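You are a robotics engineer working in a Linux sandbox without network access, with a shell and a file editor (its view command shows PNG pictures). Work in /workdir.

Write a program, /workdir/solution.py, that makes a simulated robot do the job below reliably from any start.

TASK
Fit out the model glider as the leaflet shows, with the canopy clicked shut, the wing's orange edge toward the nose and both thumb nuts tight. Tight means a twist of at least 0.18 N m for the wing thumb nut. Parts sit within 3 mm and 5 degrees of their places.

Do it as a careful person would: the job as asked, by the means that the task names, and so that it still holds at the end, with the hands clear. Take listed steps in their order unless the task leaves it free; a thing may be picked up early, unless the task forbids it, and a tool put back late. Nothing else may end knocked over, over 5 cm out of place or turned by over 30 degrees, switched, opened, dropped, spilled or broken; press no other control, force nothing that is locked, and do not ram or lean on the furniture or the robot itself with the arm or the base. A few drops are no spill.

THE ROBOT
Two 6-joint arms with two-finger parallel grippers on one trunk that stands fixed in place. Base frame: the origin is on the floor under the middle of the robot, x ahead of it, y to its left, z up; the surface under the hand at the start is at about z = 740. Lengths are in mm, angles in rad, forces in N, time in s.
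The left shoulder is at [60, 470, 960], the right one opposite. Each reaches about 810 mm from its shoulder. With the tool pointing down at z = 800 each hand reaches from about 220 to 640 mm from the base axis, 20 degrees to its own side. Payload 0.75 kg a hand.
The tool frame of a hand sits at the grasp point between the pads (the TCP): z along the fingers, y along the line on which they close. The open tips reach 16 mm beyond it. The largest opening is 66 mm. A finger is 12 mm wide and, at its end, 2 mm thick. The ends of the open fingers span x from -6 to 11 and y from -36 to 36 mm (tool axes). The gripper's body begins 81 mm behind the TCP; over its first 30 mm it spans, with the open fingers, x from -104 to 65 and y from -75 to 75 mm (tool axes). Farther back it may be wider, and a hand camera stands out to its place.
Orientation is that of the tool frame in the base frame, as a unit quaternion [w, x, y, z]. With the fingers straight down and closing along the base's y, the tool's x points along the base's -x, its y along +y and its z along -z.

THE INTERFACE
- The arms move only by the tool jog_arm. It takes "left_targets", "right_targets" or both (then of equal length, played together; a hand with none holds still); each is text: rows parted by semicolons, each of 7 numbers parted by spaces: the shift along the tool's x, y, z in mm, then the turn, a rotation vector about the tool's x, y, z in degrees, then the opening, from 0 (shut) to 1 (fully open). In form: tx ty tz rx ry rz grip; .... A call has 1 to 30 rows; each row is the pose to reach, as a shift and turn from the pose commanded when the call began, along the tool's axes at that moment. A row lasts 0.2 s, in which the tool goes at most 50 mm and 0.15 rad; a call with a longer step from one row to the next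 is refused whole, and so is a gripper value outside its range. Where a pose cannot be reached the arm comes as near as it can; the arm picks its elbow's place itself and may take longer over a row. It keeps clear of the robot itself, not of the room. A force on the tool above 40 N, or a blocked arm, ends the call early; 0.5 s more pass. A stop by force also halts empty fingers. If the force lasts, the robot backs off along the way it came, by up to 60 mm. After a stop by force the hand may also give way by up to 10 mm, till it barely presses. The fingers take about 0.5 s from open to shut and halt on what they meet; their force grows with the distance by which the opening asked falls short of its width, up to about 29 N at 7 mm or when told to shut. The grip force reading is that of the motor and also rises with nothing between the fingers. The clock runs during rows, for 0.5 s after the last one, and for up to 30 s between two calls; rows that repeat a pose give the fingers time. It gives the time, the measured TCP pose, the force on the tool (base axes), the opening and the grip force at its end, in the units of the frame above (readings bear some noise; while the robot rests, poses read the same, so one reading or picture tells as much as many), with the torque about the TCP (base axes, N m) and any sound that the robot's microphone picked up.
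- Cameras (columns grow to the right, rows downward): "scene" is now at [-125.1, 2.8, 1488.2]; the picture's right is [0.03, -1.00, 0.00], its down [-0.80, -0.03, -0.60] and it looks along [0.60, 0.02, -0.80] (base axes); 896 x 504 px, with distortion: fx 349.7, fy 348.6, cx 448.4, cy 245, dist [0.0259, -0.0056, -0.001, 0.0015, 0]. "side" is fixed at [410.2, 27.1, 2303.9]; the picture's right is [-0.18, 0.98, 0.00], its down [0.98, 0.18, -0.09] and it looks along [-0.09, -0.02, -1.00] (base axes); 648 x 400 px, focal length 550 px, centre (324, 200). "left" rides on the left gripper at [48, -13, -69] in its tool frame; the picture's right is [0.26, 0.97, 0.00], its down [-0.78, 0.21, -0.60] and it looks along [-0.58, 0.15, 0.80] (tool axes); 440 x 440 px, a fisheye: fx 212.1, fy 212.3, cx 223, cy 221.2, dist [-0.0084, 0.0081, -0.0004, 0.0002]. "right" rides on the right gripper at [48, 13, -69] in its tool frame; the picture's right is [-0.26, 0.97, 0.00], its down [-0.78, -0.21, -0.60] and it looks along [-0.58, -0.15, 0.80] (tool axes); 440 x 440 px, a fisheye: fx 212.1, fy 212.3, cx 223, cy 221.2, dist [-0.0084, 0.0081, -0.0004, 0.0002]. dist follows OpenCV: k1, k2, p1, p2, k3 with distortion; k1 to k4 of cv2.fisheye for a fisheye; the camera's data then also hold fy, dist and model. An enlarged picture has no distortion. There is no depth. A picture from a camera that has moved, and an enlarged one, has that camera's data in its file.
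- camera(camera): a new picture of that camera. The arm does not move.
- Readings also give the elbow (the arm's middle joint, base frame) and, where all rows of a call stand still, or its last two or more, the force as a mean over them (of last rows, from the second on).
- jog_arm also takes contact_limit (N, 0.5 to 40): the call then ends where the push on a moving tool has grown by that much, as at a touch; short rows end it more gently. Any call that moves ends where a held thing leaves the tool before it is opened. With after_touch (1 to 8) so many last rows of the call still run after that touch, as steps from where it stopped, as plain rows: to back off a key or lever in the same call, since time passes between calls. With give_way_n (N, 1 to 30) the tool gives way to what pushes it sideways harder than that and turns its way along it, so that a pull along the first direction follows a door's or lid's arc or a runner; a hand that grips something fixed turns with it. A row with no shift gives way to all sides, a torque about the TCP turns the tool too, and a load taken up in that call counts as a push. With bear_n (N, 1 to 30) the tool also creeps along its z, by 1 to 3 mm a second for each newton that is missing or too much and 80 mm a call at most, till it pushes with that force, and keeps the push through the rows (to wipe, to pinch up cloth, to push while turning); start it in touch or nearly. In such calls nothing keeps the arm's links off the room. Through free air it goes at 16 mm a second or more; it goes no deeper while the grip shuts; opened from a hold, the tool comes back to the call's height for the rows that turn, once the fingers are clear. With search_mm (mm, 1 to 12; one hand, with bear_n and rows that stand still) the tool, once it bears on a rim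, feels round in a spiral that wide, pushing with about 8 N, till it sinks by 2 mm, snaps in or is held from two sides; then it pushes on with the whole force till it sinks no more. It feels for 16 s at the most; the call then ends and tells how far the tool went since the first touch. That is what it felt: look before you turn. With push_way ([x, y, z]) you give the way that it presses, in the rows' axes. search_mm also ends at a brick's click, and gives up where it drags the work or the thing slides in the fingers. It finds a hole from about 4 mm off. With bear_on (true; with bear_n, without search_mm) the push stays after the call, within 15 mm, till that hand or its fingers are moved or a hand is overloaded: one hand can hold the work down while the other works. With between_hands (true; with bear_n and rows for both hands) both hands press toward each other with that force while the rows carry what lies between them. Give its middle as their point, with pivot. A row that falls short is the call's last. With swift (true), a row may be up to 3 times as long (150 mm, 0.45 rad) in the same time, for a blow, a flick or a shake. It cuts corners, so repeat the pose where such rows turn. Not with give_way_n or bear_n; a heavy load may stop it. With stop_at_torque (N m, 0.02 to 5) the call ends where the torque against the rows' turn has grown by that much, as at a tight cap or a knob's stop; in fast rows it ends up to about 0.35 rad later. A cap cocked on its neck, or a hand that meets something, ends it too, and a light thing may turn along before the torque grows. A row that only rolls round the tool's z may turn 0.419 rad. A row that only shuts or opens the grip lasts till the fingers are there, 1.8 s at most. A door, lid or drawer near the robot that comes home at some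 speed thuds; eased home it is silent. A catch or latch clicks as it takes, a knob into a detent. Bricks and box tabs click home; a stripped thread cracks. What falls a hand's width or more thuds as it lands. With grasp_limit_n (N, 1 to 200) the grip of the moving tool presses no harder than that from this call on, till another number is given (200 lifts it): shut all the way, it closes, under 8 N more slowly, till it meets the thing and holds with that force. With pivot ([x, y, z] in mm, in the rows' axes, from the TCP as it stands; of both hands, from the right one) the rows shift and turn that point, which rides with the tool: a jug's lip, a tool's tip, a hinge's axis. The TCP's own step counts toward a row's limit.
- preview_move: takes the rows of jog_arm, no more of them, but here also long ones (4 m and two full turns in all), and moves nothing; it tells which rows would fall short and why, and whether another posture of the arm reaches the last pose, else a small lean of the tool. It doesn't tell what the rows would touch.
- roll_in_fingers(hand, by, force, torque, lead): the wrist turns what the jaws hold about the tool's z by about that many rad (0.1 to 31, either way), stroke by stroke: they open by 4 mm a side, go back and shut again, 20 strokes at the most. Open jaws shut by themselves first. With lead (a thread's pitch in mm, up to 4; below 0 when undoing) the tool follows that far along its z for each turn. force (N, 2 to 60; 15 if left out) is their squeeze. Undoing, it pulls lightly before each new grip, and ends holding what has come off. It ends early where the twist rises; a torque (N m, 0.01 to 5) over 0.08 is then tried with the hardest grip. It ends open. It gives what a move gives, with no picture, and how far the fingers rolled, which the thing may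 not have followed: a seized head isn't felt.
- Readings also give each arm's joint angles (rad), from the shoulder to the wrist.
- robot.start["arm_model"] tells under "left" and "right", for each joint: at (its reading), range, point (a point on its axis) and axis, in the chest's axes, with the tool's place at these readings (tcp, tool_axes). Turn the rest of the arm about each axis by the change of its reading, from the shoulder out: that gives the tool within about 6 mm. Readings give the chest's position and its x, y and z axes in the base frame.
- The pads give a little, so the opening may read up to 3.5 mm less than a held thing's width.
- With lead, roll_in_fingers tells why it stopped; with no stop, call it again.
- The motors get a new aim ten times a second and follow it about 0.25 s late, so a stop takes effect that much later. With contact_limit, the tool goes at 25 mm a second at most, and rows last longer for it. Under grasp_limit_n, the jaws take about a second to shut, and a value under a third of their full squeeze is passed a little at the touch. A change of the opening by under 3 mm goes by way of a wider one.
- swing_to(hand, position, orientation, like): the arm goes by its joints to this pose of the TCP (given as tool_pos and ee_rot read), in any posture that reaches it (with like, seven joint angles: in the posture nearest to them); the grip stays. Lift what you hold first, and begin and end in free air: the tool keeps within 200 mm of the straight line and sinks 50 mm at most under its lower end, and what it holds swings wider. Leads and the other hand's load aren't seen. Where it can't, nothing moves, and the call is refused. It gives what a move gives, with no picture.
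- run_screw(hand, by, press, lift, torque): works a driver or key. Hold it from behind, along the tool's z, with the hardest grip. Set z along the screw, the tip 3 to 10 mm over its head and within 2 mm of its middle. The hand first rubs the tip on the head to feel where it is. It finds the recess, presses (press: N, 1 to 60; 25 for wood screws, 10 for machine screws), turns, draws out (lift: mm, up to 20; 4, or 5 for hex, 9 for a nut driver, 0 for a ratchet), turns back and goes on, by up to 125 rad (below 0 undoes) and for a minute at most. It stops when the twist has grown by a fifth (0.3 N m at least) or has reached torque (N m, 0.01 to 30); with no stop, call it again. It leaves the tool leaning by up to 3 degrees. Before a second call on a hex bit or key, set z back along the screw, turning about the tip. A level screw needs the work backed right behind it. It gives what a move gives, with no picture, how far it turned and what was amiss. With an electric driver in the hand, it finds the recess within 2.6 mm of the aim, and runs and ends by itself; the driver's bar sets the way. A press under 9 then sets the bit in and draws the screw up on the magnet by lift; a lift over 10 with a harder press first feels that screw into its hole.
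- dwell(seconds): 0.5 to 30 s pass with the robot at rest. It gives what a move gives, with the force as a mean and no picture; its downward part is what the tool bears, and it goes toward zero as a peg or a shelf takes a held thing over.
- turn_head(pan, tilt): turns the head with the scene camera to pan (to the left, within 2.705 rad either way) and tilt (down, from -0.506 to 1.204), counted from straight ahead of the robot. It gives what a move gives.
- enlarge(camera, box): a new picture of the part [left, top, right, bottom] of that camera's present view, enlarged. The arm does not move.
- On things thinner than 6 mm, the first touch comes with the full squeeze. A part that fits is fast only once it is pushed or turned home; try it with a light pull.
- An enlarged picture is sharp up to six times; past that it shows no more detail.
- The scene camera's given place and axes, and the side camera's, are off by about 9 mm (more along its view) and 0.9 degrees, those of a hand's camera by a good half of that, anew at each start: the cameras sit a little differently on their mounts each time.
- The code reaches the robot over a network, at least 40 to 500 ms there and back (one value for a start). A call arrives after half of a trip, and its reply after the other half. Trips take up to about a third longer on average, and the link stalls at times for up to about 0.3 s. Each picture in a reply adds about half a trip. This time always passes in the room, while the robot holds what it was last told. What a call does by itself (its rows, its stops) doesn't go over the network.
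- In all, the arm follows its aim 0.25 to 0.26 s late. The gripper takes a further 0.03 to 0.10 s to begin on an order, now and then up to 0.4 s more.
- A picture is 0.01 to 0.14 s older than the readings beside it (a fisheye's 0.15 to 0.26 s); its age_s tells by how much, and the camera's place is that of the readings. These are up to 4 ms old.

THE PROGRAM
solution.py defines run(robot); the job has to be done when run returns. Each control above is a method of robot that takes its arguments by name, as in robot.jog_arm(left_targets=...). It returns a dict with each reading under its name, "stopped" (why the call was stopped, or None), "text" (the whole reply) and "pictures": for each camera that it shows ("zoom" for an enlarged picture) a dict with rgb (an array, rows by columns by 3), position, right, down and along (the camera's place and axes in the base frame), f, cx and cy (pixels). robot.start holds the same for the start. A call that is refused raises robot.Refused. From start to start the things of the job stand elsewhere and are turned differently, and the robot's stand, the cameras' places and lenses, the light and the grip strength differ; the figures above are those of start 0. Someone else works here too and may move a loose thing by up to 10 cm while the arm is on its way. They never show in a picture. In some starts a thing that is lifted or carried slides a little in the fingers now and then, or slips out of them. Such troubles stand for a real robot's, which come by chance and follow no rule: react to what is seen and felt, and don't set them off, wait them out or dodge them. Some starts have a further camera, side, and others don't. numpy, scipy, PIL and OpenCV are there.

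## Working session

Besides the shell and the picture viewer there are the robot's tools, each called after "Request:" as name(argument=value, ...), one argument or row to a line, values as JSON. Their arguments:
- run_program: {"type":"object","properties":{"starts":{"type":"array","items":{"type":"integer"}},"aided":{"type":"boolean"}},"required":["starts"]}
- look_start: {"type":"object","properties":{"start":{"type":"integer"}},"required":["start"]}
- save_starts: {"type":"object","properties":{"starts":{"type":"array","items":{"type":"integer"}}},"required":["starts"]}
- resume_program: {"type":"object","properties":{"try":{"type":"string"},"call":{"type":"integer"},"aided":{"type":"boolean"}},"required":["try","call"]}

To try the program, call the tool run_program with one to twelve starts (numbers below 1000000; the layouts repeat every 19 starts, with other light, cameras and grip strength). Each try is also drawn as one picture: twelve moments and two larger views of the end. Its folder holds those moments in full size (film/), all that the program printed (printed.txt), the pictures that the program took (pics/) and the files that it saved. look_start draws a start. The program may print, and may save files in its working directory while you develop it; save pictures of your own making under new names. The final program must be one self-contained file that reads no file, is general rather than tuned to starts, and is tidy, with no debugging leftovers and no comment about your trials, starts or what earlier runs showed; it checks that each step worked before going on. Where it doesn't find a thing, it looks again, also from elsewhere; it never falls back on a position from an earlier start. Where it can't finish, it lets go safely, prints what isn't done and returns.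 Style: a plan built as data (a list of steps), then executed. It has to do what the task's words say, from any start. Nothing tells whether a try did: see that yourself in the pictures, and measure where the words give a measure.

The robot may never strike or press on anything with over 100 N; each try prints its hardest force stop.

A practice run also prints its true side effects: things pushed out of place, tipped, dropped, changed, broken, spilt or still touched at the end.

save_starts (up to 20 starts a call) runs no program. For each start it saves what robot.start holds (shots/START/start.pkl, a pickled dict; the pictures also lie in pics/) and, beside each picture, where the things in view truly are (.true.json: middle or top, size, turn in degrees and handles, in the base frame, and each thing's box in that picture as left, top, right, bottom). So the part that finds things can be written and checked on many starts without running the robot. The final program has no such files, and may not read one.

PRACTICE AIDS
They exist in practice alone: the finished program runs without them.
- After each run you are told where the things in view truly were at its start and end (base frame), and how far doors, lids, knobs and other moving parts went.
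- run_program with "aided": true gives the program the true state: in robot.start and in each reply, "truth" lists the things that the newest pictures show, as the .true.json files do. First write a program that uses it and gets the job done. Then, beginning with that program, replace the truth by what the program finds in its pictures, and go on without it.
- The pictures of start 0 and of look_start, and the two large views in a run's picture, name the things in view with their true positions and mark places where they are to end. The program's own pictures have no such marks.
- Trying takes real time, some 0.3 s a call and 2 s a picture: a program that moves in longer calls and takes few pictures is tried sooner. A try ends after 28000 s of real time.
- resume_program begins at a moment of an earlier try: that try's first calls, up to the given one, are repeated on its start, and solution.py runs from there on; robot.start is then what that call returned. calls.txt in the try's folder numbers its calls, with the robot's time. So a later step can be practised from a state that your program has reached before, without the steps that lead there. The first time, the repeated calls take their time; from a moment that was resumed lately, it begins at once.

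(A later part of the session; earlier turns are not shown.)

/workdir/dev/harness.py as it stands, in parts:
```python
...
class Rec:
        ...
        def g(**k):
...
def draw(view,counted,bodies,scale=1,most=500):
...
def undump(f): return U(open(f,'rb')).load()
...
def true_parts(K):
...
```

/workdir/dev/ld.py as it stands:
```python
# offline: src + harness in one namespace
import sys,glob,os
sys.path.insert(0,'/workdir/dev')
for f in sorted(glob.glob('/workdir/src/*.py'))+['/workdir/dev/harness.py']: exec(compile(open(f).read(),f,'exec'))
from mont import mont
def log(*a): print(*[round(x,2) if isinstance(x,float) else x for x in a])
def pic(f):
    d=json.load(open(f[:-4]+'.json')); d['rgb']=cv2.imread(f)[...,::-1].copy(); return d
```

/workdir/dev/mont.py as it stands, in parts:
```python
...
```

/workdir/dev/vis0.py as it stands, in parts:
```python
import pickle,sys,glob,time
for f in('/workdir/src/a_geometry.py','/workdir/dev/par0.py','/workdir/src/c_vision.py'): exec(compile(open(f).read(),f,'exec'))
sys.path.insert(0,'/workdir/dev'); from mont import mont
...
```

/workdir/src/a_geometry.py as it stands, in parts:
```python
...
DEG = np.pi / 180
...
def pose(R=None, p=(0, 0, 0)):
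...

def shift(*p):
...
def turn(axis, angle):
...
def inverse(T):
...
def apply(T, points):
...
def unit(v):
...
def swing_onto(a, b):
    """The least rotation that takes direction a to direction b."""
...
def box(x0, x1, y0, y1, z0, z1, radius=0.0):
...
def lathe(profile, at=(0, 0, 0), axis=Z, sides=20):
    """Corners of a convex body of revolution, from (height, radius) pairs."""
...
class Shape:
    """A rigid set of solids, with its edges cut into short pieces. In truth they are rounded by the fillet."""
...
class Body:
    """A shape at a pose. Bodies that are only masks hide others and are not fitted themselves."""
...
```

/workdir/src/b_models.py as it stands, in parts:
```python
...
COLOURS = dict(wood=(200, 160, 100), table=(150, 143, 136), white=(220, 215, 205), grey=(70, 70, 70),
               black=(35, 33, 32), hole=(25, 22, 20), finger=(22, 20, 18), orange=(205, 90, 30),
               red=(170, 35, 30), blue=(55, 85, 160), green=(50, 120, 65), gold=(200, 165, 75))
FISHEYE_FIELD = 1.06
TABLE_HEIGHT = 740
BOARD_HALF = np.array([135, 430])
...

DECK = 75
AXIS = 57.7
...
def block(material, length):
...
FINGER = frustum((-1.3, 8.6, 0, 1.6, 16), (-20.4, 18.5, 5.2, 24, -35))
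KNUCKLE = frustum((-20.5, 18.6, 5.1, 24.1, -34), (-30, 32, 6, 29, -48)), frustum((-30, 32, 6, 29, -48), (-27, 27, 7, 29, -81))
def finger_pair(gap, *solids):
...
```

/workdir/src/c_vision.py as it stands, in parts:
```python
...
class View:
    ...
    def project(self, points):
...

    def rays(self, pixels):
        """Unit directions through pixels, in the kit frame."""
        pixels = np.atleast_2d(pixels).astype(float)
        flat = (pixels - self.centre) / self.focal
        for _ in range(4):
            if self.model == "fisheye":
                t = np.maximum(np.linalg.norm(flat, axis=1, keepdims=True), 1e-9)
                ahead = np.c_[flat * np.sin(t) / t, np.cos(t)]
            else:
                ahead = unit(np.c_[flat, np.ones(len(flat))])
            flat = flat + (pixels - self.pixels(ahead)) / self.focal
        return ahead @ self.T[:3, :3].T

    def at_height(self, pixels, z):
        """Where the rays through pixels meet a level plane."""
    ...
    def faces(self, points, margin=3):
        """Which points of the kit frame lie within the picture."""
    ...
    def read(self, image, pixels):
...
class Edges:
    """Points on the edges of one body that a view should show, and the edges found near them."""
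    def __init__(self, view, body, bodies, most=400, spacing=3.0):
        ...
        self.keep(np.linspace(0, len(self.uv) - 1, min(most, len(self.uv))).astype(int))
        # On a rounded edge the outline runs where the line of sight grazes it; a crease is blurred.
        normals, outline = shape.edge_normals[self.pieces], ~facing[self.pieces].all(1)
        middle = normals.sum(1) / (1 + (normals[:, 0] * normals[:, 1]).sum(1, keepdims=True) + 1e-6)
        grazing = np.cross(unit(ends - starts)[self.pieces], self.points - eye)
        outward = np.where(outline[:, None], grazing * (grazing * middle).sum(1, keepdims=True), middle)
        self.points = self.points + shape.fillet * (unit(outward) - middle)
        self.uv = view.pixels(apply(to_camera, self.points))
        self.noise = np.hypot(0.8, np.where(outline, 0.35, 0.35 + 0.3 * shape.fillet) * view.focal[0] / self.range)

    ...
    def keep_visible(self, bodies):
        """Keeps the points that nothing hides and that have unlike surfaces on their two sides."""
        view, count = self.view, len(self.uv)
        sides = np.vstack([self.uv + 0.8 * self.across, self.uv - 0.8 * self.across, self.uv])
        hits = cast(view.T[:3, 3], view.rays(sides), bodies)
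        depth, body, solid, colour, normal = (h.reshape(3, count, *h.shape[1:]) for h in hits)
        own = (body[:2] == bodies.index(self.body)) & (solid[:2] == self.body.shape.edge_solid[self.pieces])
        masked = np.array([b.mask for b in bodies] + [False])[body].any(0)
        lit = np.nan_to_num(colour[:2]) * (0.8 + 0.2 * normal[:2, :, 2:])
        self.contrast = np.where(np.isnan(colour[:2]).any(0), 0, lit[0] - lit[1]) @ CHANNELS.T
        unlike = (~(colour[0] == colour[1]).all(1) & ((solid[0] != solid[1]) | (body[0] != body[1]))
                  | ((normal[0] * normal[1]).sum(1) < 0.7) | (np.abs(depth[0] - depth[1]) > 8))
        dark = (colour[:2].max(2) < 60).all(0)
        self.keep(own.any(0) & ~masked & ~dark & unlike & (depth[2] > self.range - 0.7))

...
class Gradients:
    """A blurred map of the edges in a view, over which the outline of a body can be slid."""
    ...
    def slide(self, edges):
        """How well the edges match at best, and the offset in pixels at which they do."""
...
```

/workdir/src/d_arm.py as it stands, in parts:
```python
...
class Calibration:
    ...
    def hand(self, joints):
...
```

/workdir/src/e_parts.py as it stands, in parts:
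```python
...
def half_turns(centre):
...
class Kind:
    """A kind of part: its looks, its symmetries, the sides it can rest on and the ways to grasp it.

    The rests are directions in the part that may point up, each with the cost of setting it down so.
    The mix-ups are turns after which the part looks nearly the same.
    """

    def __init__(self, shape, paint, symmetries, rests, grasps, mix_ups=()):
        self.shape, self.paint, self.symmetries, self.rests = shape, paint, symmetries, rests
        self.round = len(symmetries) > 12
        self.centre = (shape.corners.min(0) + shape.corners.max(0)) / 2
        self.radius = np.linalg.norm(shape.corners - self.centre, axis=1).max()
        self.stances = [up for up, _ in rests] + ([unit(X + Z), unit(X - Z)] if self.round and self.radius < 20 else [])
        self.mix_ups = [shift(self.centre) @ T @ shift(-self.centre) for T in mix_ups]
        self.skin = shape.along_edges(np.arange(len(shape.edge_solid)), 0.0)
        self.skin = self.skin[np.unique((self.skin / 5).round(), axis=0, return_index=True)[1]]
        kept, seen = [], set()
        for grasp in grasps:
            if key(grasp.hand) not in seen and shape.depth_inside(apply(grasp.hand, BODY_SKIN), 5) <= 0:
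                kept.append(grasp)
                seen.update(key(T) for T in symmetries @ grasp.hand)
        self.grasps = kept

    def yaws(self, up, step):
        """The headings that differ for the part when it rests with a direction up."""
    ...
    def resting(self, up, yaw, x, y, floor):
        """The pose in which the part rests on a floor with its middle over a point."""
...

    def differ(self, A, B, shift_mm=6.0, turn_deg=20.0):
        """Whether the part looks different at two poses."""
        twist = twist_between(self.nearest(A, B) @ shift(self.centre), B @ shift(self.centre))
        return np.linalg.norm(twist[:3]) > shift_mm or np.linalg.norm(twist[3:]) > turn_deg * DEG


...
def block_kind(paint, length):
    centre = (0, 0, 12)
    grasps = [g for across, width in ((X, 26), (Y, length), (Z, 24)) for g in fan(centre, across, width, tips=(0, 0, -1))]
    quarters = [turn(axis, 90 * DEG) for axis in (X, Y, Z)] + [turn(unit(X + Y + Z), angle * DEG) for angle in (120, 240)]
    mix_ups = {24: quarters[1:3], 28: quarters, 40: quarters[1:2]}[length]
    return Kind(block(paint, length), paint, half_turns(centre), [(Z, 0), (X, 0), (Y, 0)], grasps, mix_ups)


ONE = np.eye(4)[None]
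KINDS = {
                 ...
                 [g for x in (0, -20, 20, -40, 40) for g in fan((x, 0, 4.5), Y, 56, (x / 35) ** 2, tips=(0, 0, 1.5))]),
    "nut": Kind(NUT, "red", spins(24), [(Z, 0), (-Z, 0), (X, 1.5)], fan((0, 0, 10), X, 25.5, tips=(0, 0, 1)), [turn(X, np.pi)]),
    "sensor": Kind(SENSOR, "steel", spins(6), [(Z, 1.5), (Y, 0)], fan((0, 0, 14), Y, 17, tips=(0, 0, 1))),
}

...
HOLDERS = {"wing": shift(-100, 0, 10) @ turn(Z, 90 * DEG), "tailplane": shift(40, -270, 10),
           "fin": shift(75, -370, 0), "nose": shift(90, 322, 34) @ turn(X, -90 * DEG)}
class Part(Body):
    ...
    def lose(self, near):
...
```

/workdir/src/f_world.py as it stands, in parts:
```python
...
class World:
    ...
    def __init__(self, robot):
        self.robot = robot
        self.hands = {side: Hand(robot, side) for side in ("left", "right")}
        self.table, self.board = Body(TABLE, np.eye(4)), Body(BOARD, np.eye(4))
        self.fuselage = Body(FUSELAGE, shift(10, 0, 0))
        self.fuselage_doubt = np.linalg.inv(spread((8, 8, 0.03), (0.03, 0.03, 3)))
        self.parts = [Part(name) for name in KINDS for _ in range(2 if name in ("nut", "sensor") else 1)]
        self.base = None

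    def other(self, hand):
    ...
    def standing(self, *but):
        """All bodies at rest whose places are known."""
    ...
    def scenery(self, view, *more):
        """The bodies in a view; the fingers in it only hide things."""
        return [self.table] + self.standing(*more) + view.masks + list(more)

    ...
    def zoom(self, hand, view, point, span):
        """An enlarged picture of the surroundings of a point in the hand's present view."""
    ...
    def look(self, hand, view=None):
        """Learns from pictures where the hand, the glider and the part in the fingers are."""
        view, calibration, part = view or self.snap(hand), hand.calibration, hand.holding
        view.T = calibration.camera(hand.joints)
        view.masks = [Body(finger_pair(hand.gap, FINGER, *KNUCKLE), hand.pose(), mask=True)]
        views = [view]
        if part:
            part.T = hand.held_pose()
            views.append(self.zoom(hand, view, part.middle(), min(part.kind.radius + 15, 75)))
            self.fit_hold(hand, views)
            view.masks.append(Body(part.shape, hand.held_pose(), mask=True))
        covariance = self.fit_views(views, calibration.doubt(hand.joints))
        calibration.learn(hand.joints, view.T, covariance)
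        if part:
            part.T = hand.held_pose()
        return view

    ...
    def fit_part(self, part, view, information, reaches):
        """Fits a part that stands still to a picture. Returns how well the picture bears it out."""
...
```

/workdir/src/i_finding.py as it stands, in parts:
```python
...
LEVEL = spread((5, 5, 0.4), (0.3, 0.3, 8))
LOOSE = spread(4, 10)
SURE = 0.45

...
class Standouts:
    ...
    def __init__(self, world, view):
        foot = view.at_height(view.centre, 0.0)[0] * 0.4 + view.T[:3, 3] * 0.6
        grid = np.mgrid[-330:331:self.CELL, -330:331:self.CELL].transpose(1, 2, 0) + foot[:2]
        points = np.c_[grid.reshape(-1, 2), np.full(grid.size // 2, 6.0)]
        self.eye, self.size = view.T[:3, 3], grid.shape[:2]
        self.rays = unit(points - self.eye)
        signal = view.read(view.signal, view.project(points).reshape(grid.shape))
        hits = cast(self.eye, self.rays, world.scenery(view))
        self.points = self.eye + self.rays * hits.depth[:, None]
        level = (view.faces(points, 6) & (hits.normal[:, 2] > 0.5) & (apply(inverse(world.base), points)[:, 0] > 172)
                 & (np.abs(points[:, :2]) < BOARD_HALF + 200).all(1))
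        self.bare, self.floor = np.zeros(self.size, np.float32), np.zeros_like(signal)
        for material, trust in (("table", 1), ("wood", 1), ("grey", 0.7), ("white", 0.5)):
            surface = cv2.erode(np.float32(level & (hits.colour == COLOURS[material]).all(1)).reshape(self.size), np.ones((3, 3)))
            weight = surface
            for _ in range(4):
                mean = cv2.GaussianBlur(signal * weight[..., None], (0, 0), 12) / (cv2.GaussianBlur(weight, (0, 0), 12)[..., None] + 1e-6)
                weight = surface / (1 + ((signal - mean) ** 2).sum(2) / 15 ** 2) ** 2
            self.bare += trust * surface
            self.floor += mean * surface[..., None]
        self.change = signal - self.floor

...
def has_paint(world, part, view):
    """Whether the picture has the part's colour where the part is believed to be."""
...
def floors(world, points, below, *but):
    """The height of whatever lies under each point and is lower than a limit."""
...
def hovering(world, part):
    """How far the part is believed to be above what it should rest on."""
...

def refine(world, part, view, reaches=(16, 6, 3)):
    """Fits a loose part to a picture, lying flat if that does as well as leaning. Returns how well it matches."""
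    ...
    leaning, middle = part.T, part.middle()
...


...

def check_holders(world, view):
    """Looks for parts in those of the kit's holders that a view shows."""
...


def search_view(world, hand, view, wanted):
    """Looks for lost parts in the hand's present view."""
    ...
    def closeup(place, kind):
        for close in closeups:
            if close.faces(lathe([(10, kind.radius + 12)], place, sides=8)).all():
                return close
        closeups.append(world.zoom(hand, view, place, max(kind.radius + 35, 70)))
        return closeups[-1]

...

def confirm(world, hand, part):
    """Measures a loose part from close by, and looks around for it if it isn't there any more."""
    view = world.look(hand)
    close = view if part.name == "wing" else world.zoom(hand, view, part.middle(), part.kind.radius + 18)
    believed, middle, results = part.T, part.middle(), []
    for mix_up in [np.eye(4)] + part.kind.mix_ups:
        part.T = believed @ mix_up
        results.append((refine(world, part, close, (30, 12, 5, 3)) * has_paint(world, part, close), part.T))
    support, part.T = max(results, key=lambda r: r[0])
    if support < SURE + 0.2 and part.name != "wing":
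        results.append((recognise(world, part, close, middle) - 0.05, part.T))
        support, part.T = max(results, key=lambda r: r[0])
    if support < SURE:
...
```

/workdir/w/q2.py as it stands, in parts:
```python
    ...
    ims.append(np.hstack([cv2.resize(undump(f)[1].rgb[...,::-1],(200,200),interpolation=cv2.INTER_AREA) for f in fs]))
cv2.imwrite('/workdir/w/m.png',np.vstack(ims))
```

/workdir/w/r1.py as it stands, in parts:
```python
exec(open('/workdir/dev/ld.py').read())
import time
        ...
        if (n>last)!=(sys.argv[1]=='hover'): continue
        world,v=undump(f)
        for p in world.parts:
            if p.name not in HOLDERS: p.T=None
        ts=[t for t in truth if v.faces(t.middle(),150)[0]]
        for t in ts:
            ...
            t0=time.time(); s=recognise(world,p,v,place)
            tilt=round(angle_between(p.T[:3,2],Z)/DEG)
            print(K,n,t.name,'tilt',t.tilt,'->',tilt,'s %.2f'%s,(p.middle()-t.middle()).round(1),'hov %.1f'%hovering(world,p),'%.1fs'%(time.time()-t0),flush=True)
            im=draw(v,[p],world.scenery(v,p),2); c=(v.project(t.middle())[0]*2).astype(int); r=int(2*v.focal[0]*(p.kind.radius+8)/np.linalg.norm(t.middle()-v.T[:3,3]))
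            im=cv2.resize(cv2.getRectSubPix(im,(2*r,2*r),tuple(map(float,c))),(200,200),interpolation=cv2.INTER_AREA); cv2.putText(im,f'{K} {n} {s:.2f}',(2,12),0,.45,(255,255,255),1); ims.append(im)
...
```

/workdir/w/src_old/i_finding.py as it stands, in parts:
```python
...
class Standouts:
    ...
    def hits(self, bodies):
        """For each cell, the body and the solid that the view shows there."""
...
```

View /workdir/w/m_survey.png

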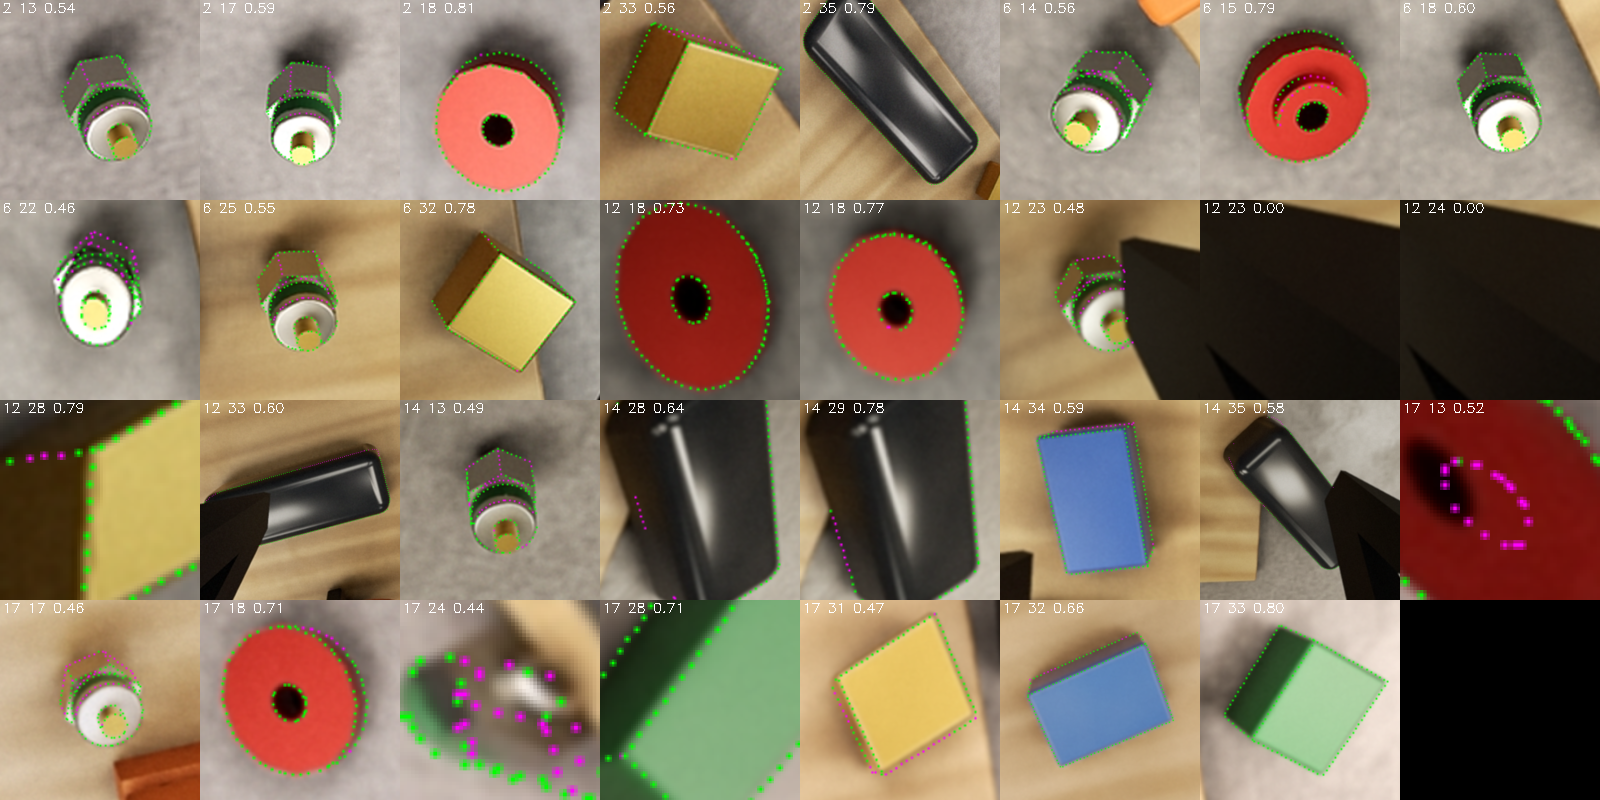

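View /workdir/w/m_hover.png

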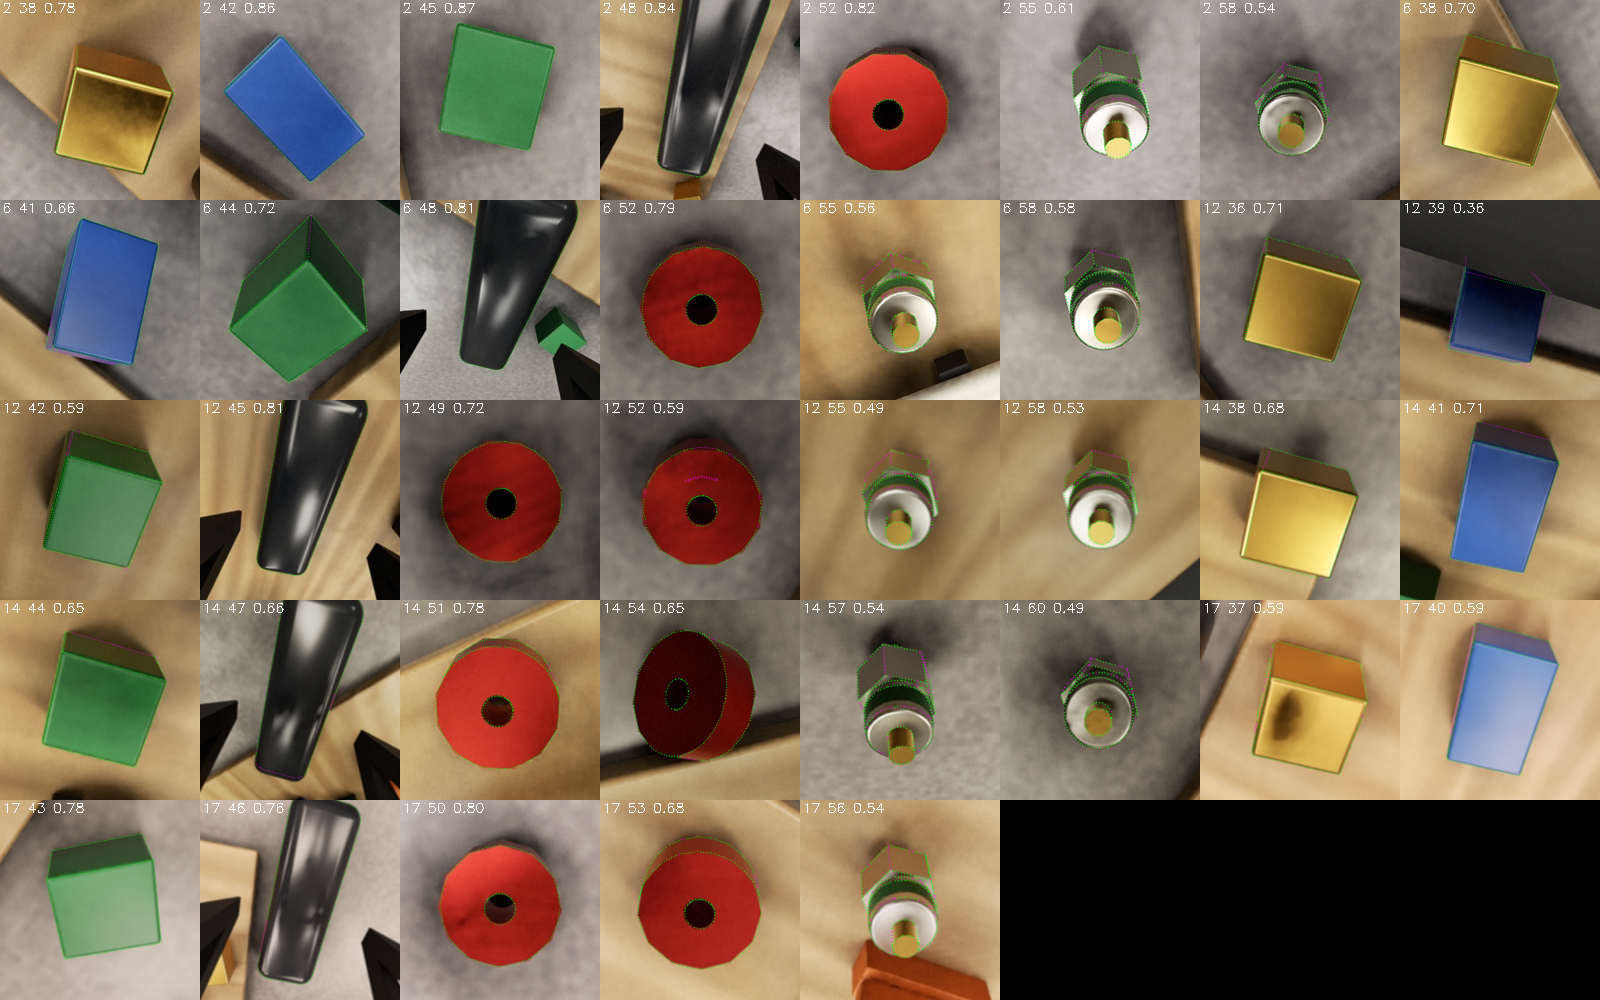

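```bash
cd /workdir; python3 - <<'E'
def sub(f,a,b,n=1):
    f='/workdir/src/'+f; s=open(f).read(); assert s.count(a)>=1,(f,a); open(f,'w').write(s.replace(a,b,n))
sub('c_vision.py','''    def rays(self, pixels):''','''    def scale(self, points):
        """Pixels per mm at points of the kit frame."""
        points = apply(inverse(self.T), np.atleast_2d(points))
        distance = np.linalg.norm(points, axis=1)
        return self.focal[0] / distance * (1 if self.model == "fisheye" else (distance / np.maximum(points[:, 2], 1)) ** 1.5)

    def rays(self, pixels):''')
sub('c_vision.py','* view.focal[0] / self.range)','* view.scale(apply(body.T, self.points)))')
sub('c_vision.py','np.abs(depth[0] - depth[1]) > 8','np.abs(depth[0] - depth[1]) > 4')
sub('b_models.py','''DECK = 75''','''# The platform that the robot stands on, in the base frame.
PLATFORM = Shape(("grey", box(-400, 174, -600, 600, TABLE_HEIGHT, 835)))

DECK = 75''')
sub('f_world.py','''        self.base = None
''','''        self.base = self.platform = None
''')
sub('f_world.py','''        return [self.table] + self.standing(*more) + view.masks + list(more)''','''        return [self.table] + self.standing(*more) + view.masks + list(more)''')
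sub('f_world.py','''        view.masks = [Body(finger_pair(hand.gap, FINGER, *KNUCKLE), hand.pose(), mask=True)]''','''        view.masks = [Body(finger_pair(hand.gap, FINGER, *KNUCKLE), hand.pose(), mask=True), Body(PLATFORM, self.base, mask=True)]''')
sub('f_world.py','''        self.base = self.platform = None
''','''        self.base = None
''')
sub('i_finding.py','''(hits.normal[:, 2] > 0.5) & (apply(inverse(world.base), points)[:, 0] > 172)
                 & (np.abs(points[:, :2]) < BOARD_HALF + 200).all(1))''','''(hits.normal[:, 2] > 0.5) & (apply(inverse(world.base), self.points)[:, 0] > 176)
                 & (np.abs(points[:, :2]) < BOARD_HALF + 200).all(1))''')
s=open('src/i_finding.py').read()
a=s.index('def refine('); b=s.index('def check_holders')
s=s[:a]+'''def refine(world, part, view, reach):
    """Fits a loose part to a picture, lying flat if that does about as well as leaning. Returns how likely the fit is."""
    def likelihood(information, reaches):
        return world.fit_part(part, view, information, reaches) - 0.03 * max(abs(hovering(world, part)) - 1.5, 0)

    scale = view.scale(part.middle())[0]
    results = [(likelihood(LOOSE, (max(reach * scale, 12), max(1.2 * scale, 6), 3)) - 0.08, part.T)]
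    middle = part.middle()
    ups = np.array([S[:3, :3] @ up for S in part.kind.symmetries for up, _ in part.kind.rests]) @ part.T[:3, :3].T
    if ups[:, 2].max() > np.cos(20 * DEG):
        part.T = shift(middle) @ pose(swing_onto(ups[ups[:, 2].argmax()], Z)) @ shift(-middle) @ part.T
        sight = middle - view.T[:3, 3]
        part.T = shift(-hovering(world, part) * sight / min(sight[2], -30)) @ part.T
        results.append((likelihood(LEVEL, (max(2 * scale, 10), 6, 3)), part.T))
    likely, part.T = max(results, key=lambda r: r[0])
    return likely * has_paint(world, part, view)


def sort_out(world, part, view):
    """Refines a part's pose, also trying the turns that are easily mixed up. Returns how likely the best is."""
    believed, results = part.T, []
    for number, mix_up in enumerate([np.eye(4)] + part.kind.mix_ups):
        part.T = believed @ mix_up
        likely = refine(world, part, view, 5)
        results.append((likely - 0.02 * bool(number) - part.kind.oddness(part.T), likely, part.T))
    _, likely, part.T = max(results, key=lambda r: r[0])
    return likely


def recognise(world, part, view, place):
    """Tries a part in all the ways it can lie at a place in a view. Returns how likely the best is."""
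    kind, pixel, guesses = part.kind, view.project(place), []
    cell = min(kind.radius, 45) / 14
    gradients = Gradients(view, cell * view.scale(place)[0])
    around = floors(world, lathe([(0, 1), (0, 14)], place, sides=6), place[2] + 15, part)
    for floor in np.unique(around.round())[-2:]:
        for up in kind.stances:
            for yaw in kind.yaws(up, (15 if kind.radius < 40 else 7.5) * DEG):
                height = apply(kind.resting(up, yaw, 0, 0, floor), kind.centre)[2]
                part.T = kind.resting(up, yaw, *view.at_height(pixel, height)[0, :2], floor)
                score, offset = gradients.slide(Edges(view, part, [world.table, world.board, *view.masks, part], 60))
                guesses.append((score, kind.resting(up, yaw, *view.at_height(pixel + offset, height)[0, :2], floor)))
    results = []
    for _, guess in sorted(guesses, key=lambda g: -g[0]):
        if len(results) < 5 and all(kind.differ(guess, T) for _, T, _ in results):
            part.T = guess
            results.append((refine(world, part, view, 3 * cell), guess, part.T))
    likely, _, part.T = max(results, key=lambda r: r[0])
    return sort_out(world, part, view) if likely > SURE - 0.15 else likely


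'''+s[b:]
a=s.index('def confirm(')
s=s[:a]+'''def confirm(world, hand, part):
    """Measures a loose part from close by, and looks around for it if it isn't there any more."""
    view, middle = world.look(hand), part.middle()
    close = view if part.name == "wing" else world.zoom(hand, view, middle, part.kind.radius + 18)
    likely, T = sort_out(world, part, close), part.T
    if likely < SURE + 0.1:
        likely, part.T = max((likely, T), (recognise(world, part, close, middle), part.T), key=lambda r: r[0])
    if likely < SURE:
        part.lose(middle)
        search_view(world, hand, view, [part])
    return likely >= SURE
'''
s=s.replace('SURE = 0.45','SURE = 0.4')
open('src/i_finding.py','w').write(s)
sub('e_parts.py','''    def differ(self''','''    def oddness(self, T):
        """A handicap for a pose in which the part hardly ever lies."""
        return 0.06 * (self.radius > 40 and self.symmetries[:, 2, 2].min() > 0 and T[2, 2] < 0.7)

    def differ(self''')
sub('e_parts.py','''    mix_ups = {24: quarters[1:3], 28: quarters, 40: quarters[1:2]}[length]
    return Kind(block(paint, length), paint, half_turns(centre), [(Z, 0), (X, 0), (Y, 0)], grasps, mix_ups)''','''    mix_ups = {24: quarters[1:3], 28: quarters, 40: quarters[1:2]}[length]
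    symmetries, rests = half_turns(centre), [(Z, 0), (X, 0), (Y, 0)]
    if length == 24:
        symmetries, rests = np.vstack([symmetries, symmetries @ shift(centre) @ quarters[0] @ shift(0, 0, -12)]), rests[:2]
    return Kind(block(paint, length), paint, symmetries, rests, grasps, mix_ups)''')
E
sed -i 's/v.faces(t.middle(),150)/v.faces(t.middle(),60)/; s/world,v=undump(f)/world,v=undump(f); v.masks=v.masks+[Body(PLATFORM,world.base,mask=True)]/' w/r1.py
sed -i "s/r=int(2\*v.focal\[0\]\*(p.kind.radius+8)\/np.linalg.norm(t.middle()-v.T\[:3,3\]))/r=int(2*v.scale(t.middle())[0]*(p.kind.radius+5))/" w/r1.py
sed -i "s/tilt=round(angle_between(p.T\[:3,2\],Z)\/DEG)/tilt=round(angle_between(p.T[:3,2],Z)\/DEG),'xyz'[np.abs(p.T[2,:3]).argmax()]/" w/r1.py
(python3 w/r1.py survey 1 2 4 6 12 14 17 > w/o1.txt 2>&1 &  python3 w/r1.py hover 1 2 4 6 12 14 17 > w/o2.txt 2>&1; wait); cat > w/r2.py <<'E'
import re,sys
for f in sys.argv[1:]:
    good={}
    for l in open(f):
        m=re.match(r"(\d+) (\d+) (\w+) tilt (\d+) -> \((\d+), '(\w)'\) s (\S+) \[(.*)\] hov",l)
        if not m: print(l.rstrip()); continue
        K,n,name,t0,t1,ax,s,d=m.groups(); t0,t1,s=int(t0),int(t1),float(s); d=list(map(float,d.split()))
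        ok=(abs(t0-t1)<8 or name in('battery','logger','ballast') and abs(180-t0-t1)<8 or name=='ballast' and ax=='y') and max(map(abs,d))<5 and s>.4
        if ok: good.setdefault(name,[]).append(s)
        else: print(l.rstrip())
    for k,v in good.items(): print(k,sorted(v))
E
python3 w/r2.py w/o1.txt w/o2.txt
```

```text
2 19 nut tilt 58 -> (50, 'x') s 0.45 [ 2.1 -1.  -2. ] hov -1.5 1.1s
2 23 sensor tilt 0 -> (90, 'y') s 0.29 [ 1.1 -0.2 -9.5] hov 0.0 1.5s
12 17 nut tilt 0 -> (8, 'z') s 0.62 [-0.5 -1.3 -2.2] hov -3.6 1.8s
12 23 sensor tilt 0 -> (0, 'z') s 0.00 [4.6 2.5 0. ] hov 0.0 0.2s
12 24 sensor tilt 0 -> (0, 'z') s 0.00 [-7.  -2.5  0. ] hov 0.0 0.3s
12 32 battery tilt 22 -> (85, 'y') s 0.42 [ 4.2 -0.   3.9] hov -0.2 1.5s
14 28 canopy tilt 9 -> (8, 'z') s 0.58 [ 1.   4.6 -7.2] hov -5.3 1.8s
14 29 canopy tilt 9 -> (8, 'z') s 0.58 [ 1.1  4.8 -7.5] hov -5.7 1.4s
14 33 ballast tilt 0 -> (84, 'x') s 0.72 [ 0.2  1.3 -1.5] hov -2.5 0.6s
14 33 canopy tilt 9 -> (0, 'z') s 0.69 [-1.4  1.3  3. ] hov -0.0 1.0s
17 16 sensor tilt 110 -> (90, 'y') s 0.29 [-1.8 -3.4 -2.5] hov -0.0 0.8s
17 18 sensor tilt 110 -> (90, 'y') s 0.25 [-0.9 -2.2 -2.5] hov 0.0 1.0s
17 24 sensor tilt 110 -> (90, 'y') s 0.38 [-1.2  4.3  1.7] hov -3.3 0.7s
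17 24 sensor tilt 0 -> (90, 'y') s 0.20 [-2.5  5.1 -9.5] hov 0.0 0.4s
sensor [0.45, 0.45, 0.46, 0.47, 0.47, 0.47, 0.48, 0.48, 0.48, 0.49, 0.49, 0.49, 0.49, 0.49, 0.5, 0.51, 0.52, 0.52, 0.54, 0.55, 0.55, 0.55, 0.57, 0.57, 0.57, 0.57, 0.59, 0.6, 0.6]
nut [0.54, 0.55, 0.59, 0.6, 0.6, 0.62, 0.63, 0.63, 0.64, 0.68, 0.69, 0.69, 0.7, 0.7, 0.72, 0.73, 0.74, 0.74, 0.74, 0.76, 0.78, 0.79, 0.79, 0.81, 0.83]
ballast [0.49, 0.5, 0.57, 0.63, 0.66, 0.66, 0.67, 0.69, 0.76, 0.77, 0.86]
logger [0.64, 0.69, 0.69, 0.69, 0.72, 0.73, 0.74, 0.76, 0.78, 0.78, 0.8, 0.81]
canopy [0.54, 0.61, 0.61, 0.63, 0.7, 0.71, 0.72, 0.73, 0.74, 0.79, 0.79, 0.8, 0.81, 0.82]
battery [0.6, 0.66, 0.67, 0.67, 0.68, 0.72, 0.76, 0.83, 0.83]
1 36 ballast tilt 90 -> (90, 'x') s 0.00 [ -7.7 -18.4   0. ] hov 0.0 1.7s
12 39 battery tilt 22 -> (0, 'z') s 0.31 [ 4.7  7.  -6. ] hov -0.0 3.5s
battery [0.6, 0.61, 0.71, 0.71, 0.84, 0.87]
logger [0.56, 0.58, 0.65, 0.66, 0.74, 0.79, 0.82, 0.83, 0.87]
canopy [0.63, 0.71, 0.74, 0.77, 0.82, 0.82, 0.85]
nut [0.57, 0.59, 0.6, 0.65, 0.67, 0.69, 0.69, 0.7, 0.7, 0.72, 0.73, 0.74, 0.79]
sensor [0.46, 0.49, 0.51, 0.53, 0.54, 0.55, 0.55, 0.55, 0.57, 0.58, 0.59, 0.6, 0.61]
ballast [0.56, 0.59, 0.62, 0.65, 0.7, 0.7, 0.72]
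```

```bash
cd /workdir; cat > w/r3.py <<'E'
exec(open('/workdir/dev/ld.py').read())
ims=[];raw=[]
for K,n,tilt in ((17,16,110),(17,18,110),(17,24,110),(2,23,0),(17,24,0)):
    world,v=undump(f'/workdir/runs/011_start{K}/ck/zoom{n:04d}.pkl'); v.masks=v.masks+[Body(PLATFORM,world.base,mask=True)]
    for p in world.parts:
        if p.name not in HOLDERS: p.T=None
    t=[t for t in true_parts(K) if t.name=='sensor' and t.tilt==tilt and v.faces(t.middle(),60)[0]][0]
    p=[p for p in world.parts if p.name==t.name][0]
    s=recognise(world,p,v,v.at_height(v.project(t.middle()),-12)[0])
    im=draw(v,[p],world.scenery(v,p),3); c=(v.project(t.middle())[0]*3).astype(int); r=int(3*v.scale(t.middle())[0]*(p.kind.radius+8))
    cut=lambda im:cv2.resize(cv2.getRectSubPix(im,(2*r,2*r),tuple(map(float,c))),(320,320),interpolation=cv2.INTER_AREA)
    ims.append(cut(im)); raw.append(cut(draw(v,[],[],3))); print(s,v.scale(t.middle()),t.middle())
cv2.imwrite('/workdir/w/m.png',np.vstack([np.hstack(raw),np.hstack(ims)]))
E
python3 w/r3.py
```

```text
0.2786674856058216 [1.09] [ -98. -443.   -1.]
0.24375408420511285 [2.6] [ -98. -443.   -1.]
0.4374198884106357 [1.01] [ -98. -443.   -1.]
0.5539020436077797 [1.98] [  84. -475.    6.]
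0.2643436244152323 [0.67] [  43. -395.   18.]
```

View /workdir/w/m.png

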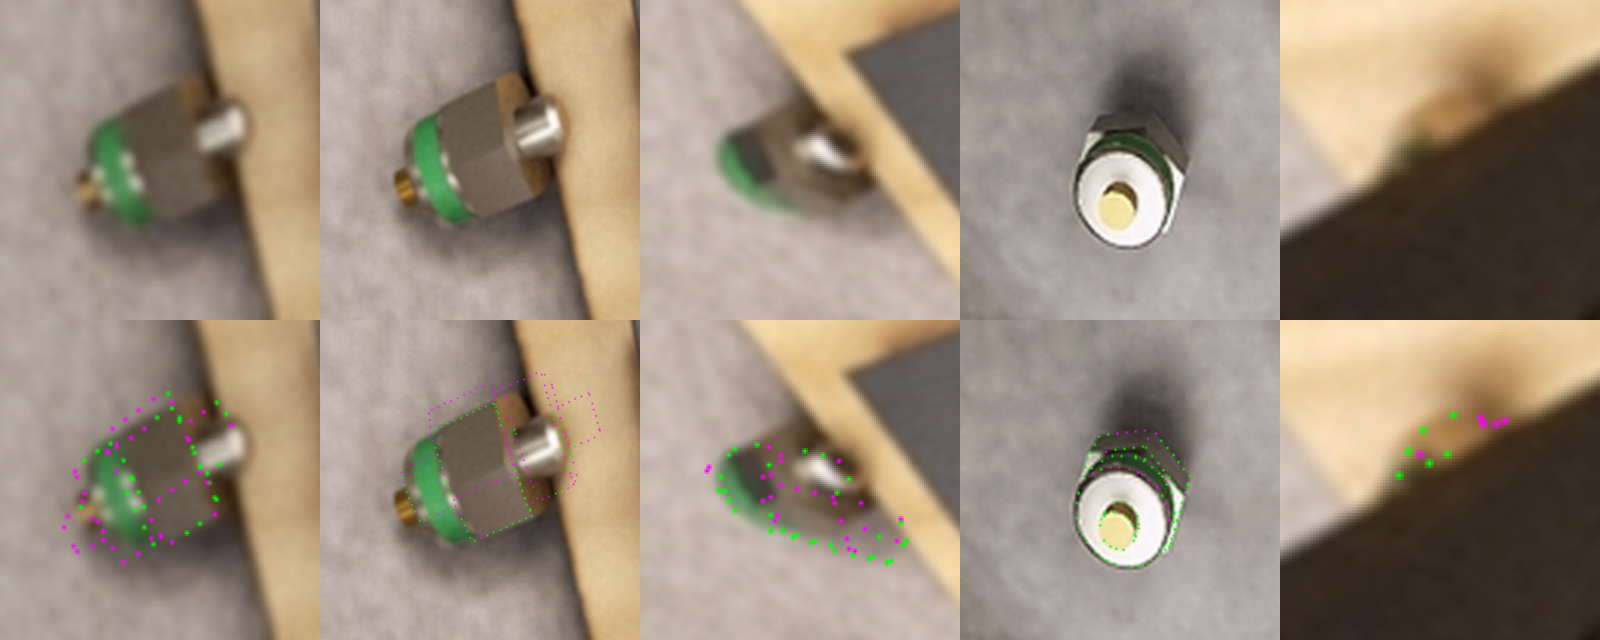

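```bash
cd /workdir; python3 - <<'E'
def sub(f,a,b,n=1):
    f='/workdir/src/'+f; s=open(f).read(); assert s.count(a)>=1,(f,a); open(f,'w').write(s.replace(a,b,n))
sub('b_models.py','gold=(200, 165, 75))','gold=(200, 165, 75), steel=(128, 124, 116))')
sub('c_vision.py','''        unlike = (~''','''        # Steel mirrors its surroundings, so there is no telling how bright it is.
        self.contrast[(colour[:2] == COLOURS["steel"]).all(2).any(0), 0] = 0
        unlike = (~''')
sub('e_parts.py','''        self.stances = [up for up, _ in rests] + ([unit(X + Z), unit(X - Z)] if self.round and self.radius < 20 else [])
''','''        self.stances = [up for up, _ in rests] + [unit(np.array(up, float)) for up in leans]
''')
sub('e_parts.py','grasps, mix_ups=()):','grasps, mix_ups=(), leans=()):')
sub('e_parts.py','''    The mix-ups are turns after which the part looks nearly the same.''','''    The mix-ups are turns after which the part looks nearly the same. The leans are further directions
    that may point up when it leans on something.''')
sub('e_parts.py','[turn(X, np.pi)]),','''[turn(X, np.pi)], [X + Z, X - Z]),''')
sub('e_parts.py','tips=(0, 0, 1))),\n}','''tips=(0, 0, 1)),
                   leans=[(0, 3, 1), (0, 3, -1), (3, 0, 1), (3, 0, -1)]),\n}''')
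sub('i_finding.py','max(kind.radius + 35, 70)','kind.radius + 30')
sub('i_finding.py','kind.radius + 12)','kind.radius + 8)')
E
python3 w/r3.py
```

```text
0.3488423225095187 [1.09] [ -98. -443.   -1.]
0.4304925951948017 [2.6] [ -98. -443.   -1.]
0.4933016721608133 [1.01] [ -98. -443.   -1.]
0.5962117376001549 [1.98] [  84. -475.    6.]
0.12761373139956933 [0.67] [  43. -395.   18.]
```

View /workdir/w/m.png

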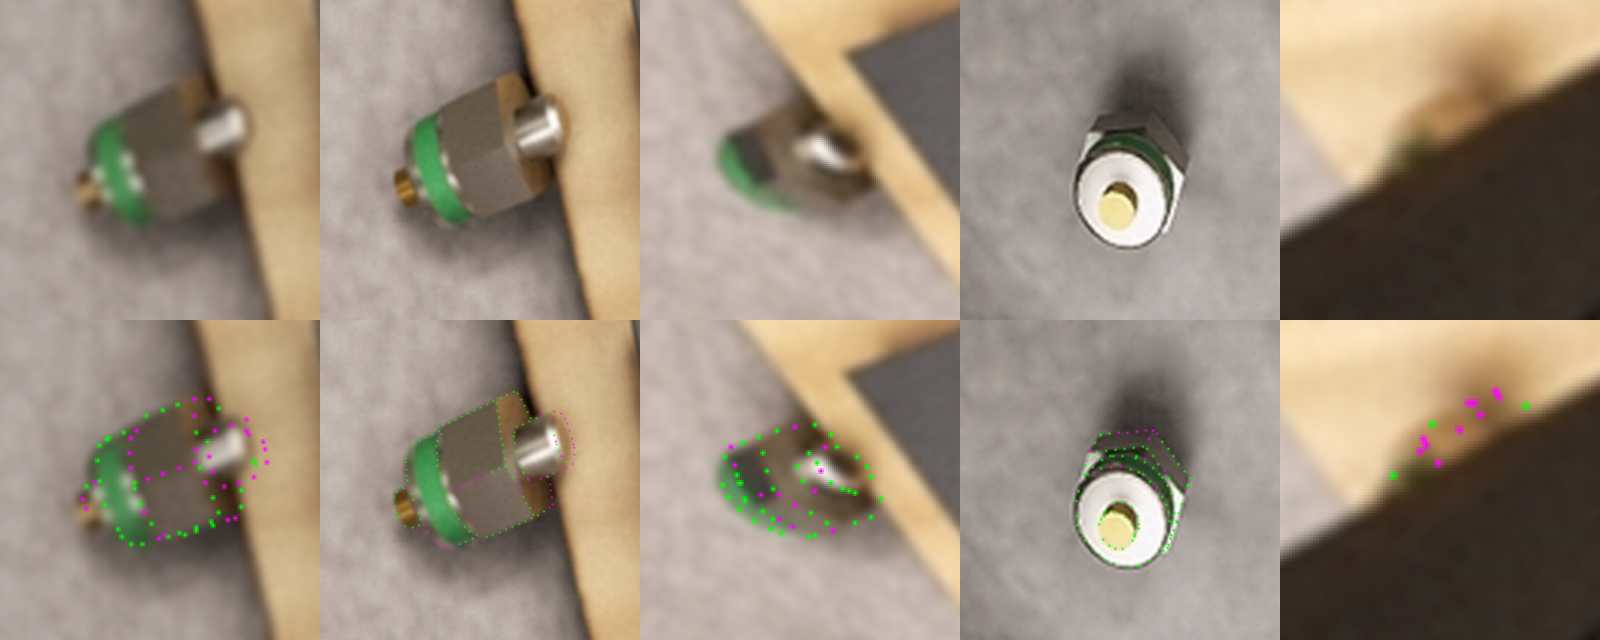

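```bash
cd /workdir; cat > w/r4.py <<'E'
exec(open('/workdir/dev/ld.py').read())
ims=[]
for f in sorted(glob.glob('/workdir/runs/011_start27/ck/zoom*.pkl'))[-3:]+['/workdir/runs/011_start17/ck/zoom0018.pkl']:
    world,v=undump(f); print(f)
    im=v.rgb[...,::-1]
    if 'start17' in f: c=v.project(np.array([-98,-443,-1.]))[0]; im=cv2.getRectSubPix(np.ascontiguousarray(im),(130,130),tuple(map(float,c)))
    ims.append(cv2.resize(im,(400,400),interpolation=cv2.INTER_CUBIC))
cv2.imwrite('/workdir/w/m.png',np.hstack(ims))
E
python3 w/r4.py; ls runs/00[2-9]*/pics | grep -c zoom
```

```text
/workdir/runs/011_start27/ck/zoom0112.pkl
/workdir/runs/011_start27/ck/zoom0115.pkl
/workdir/runs/011_start27/ck/zoom0152.pkl
/workdir/runs/011_start17/ck/zoom0018.pkl
174
```

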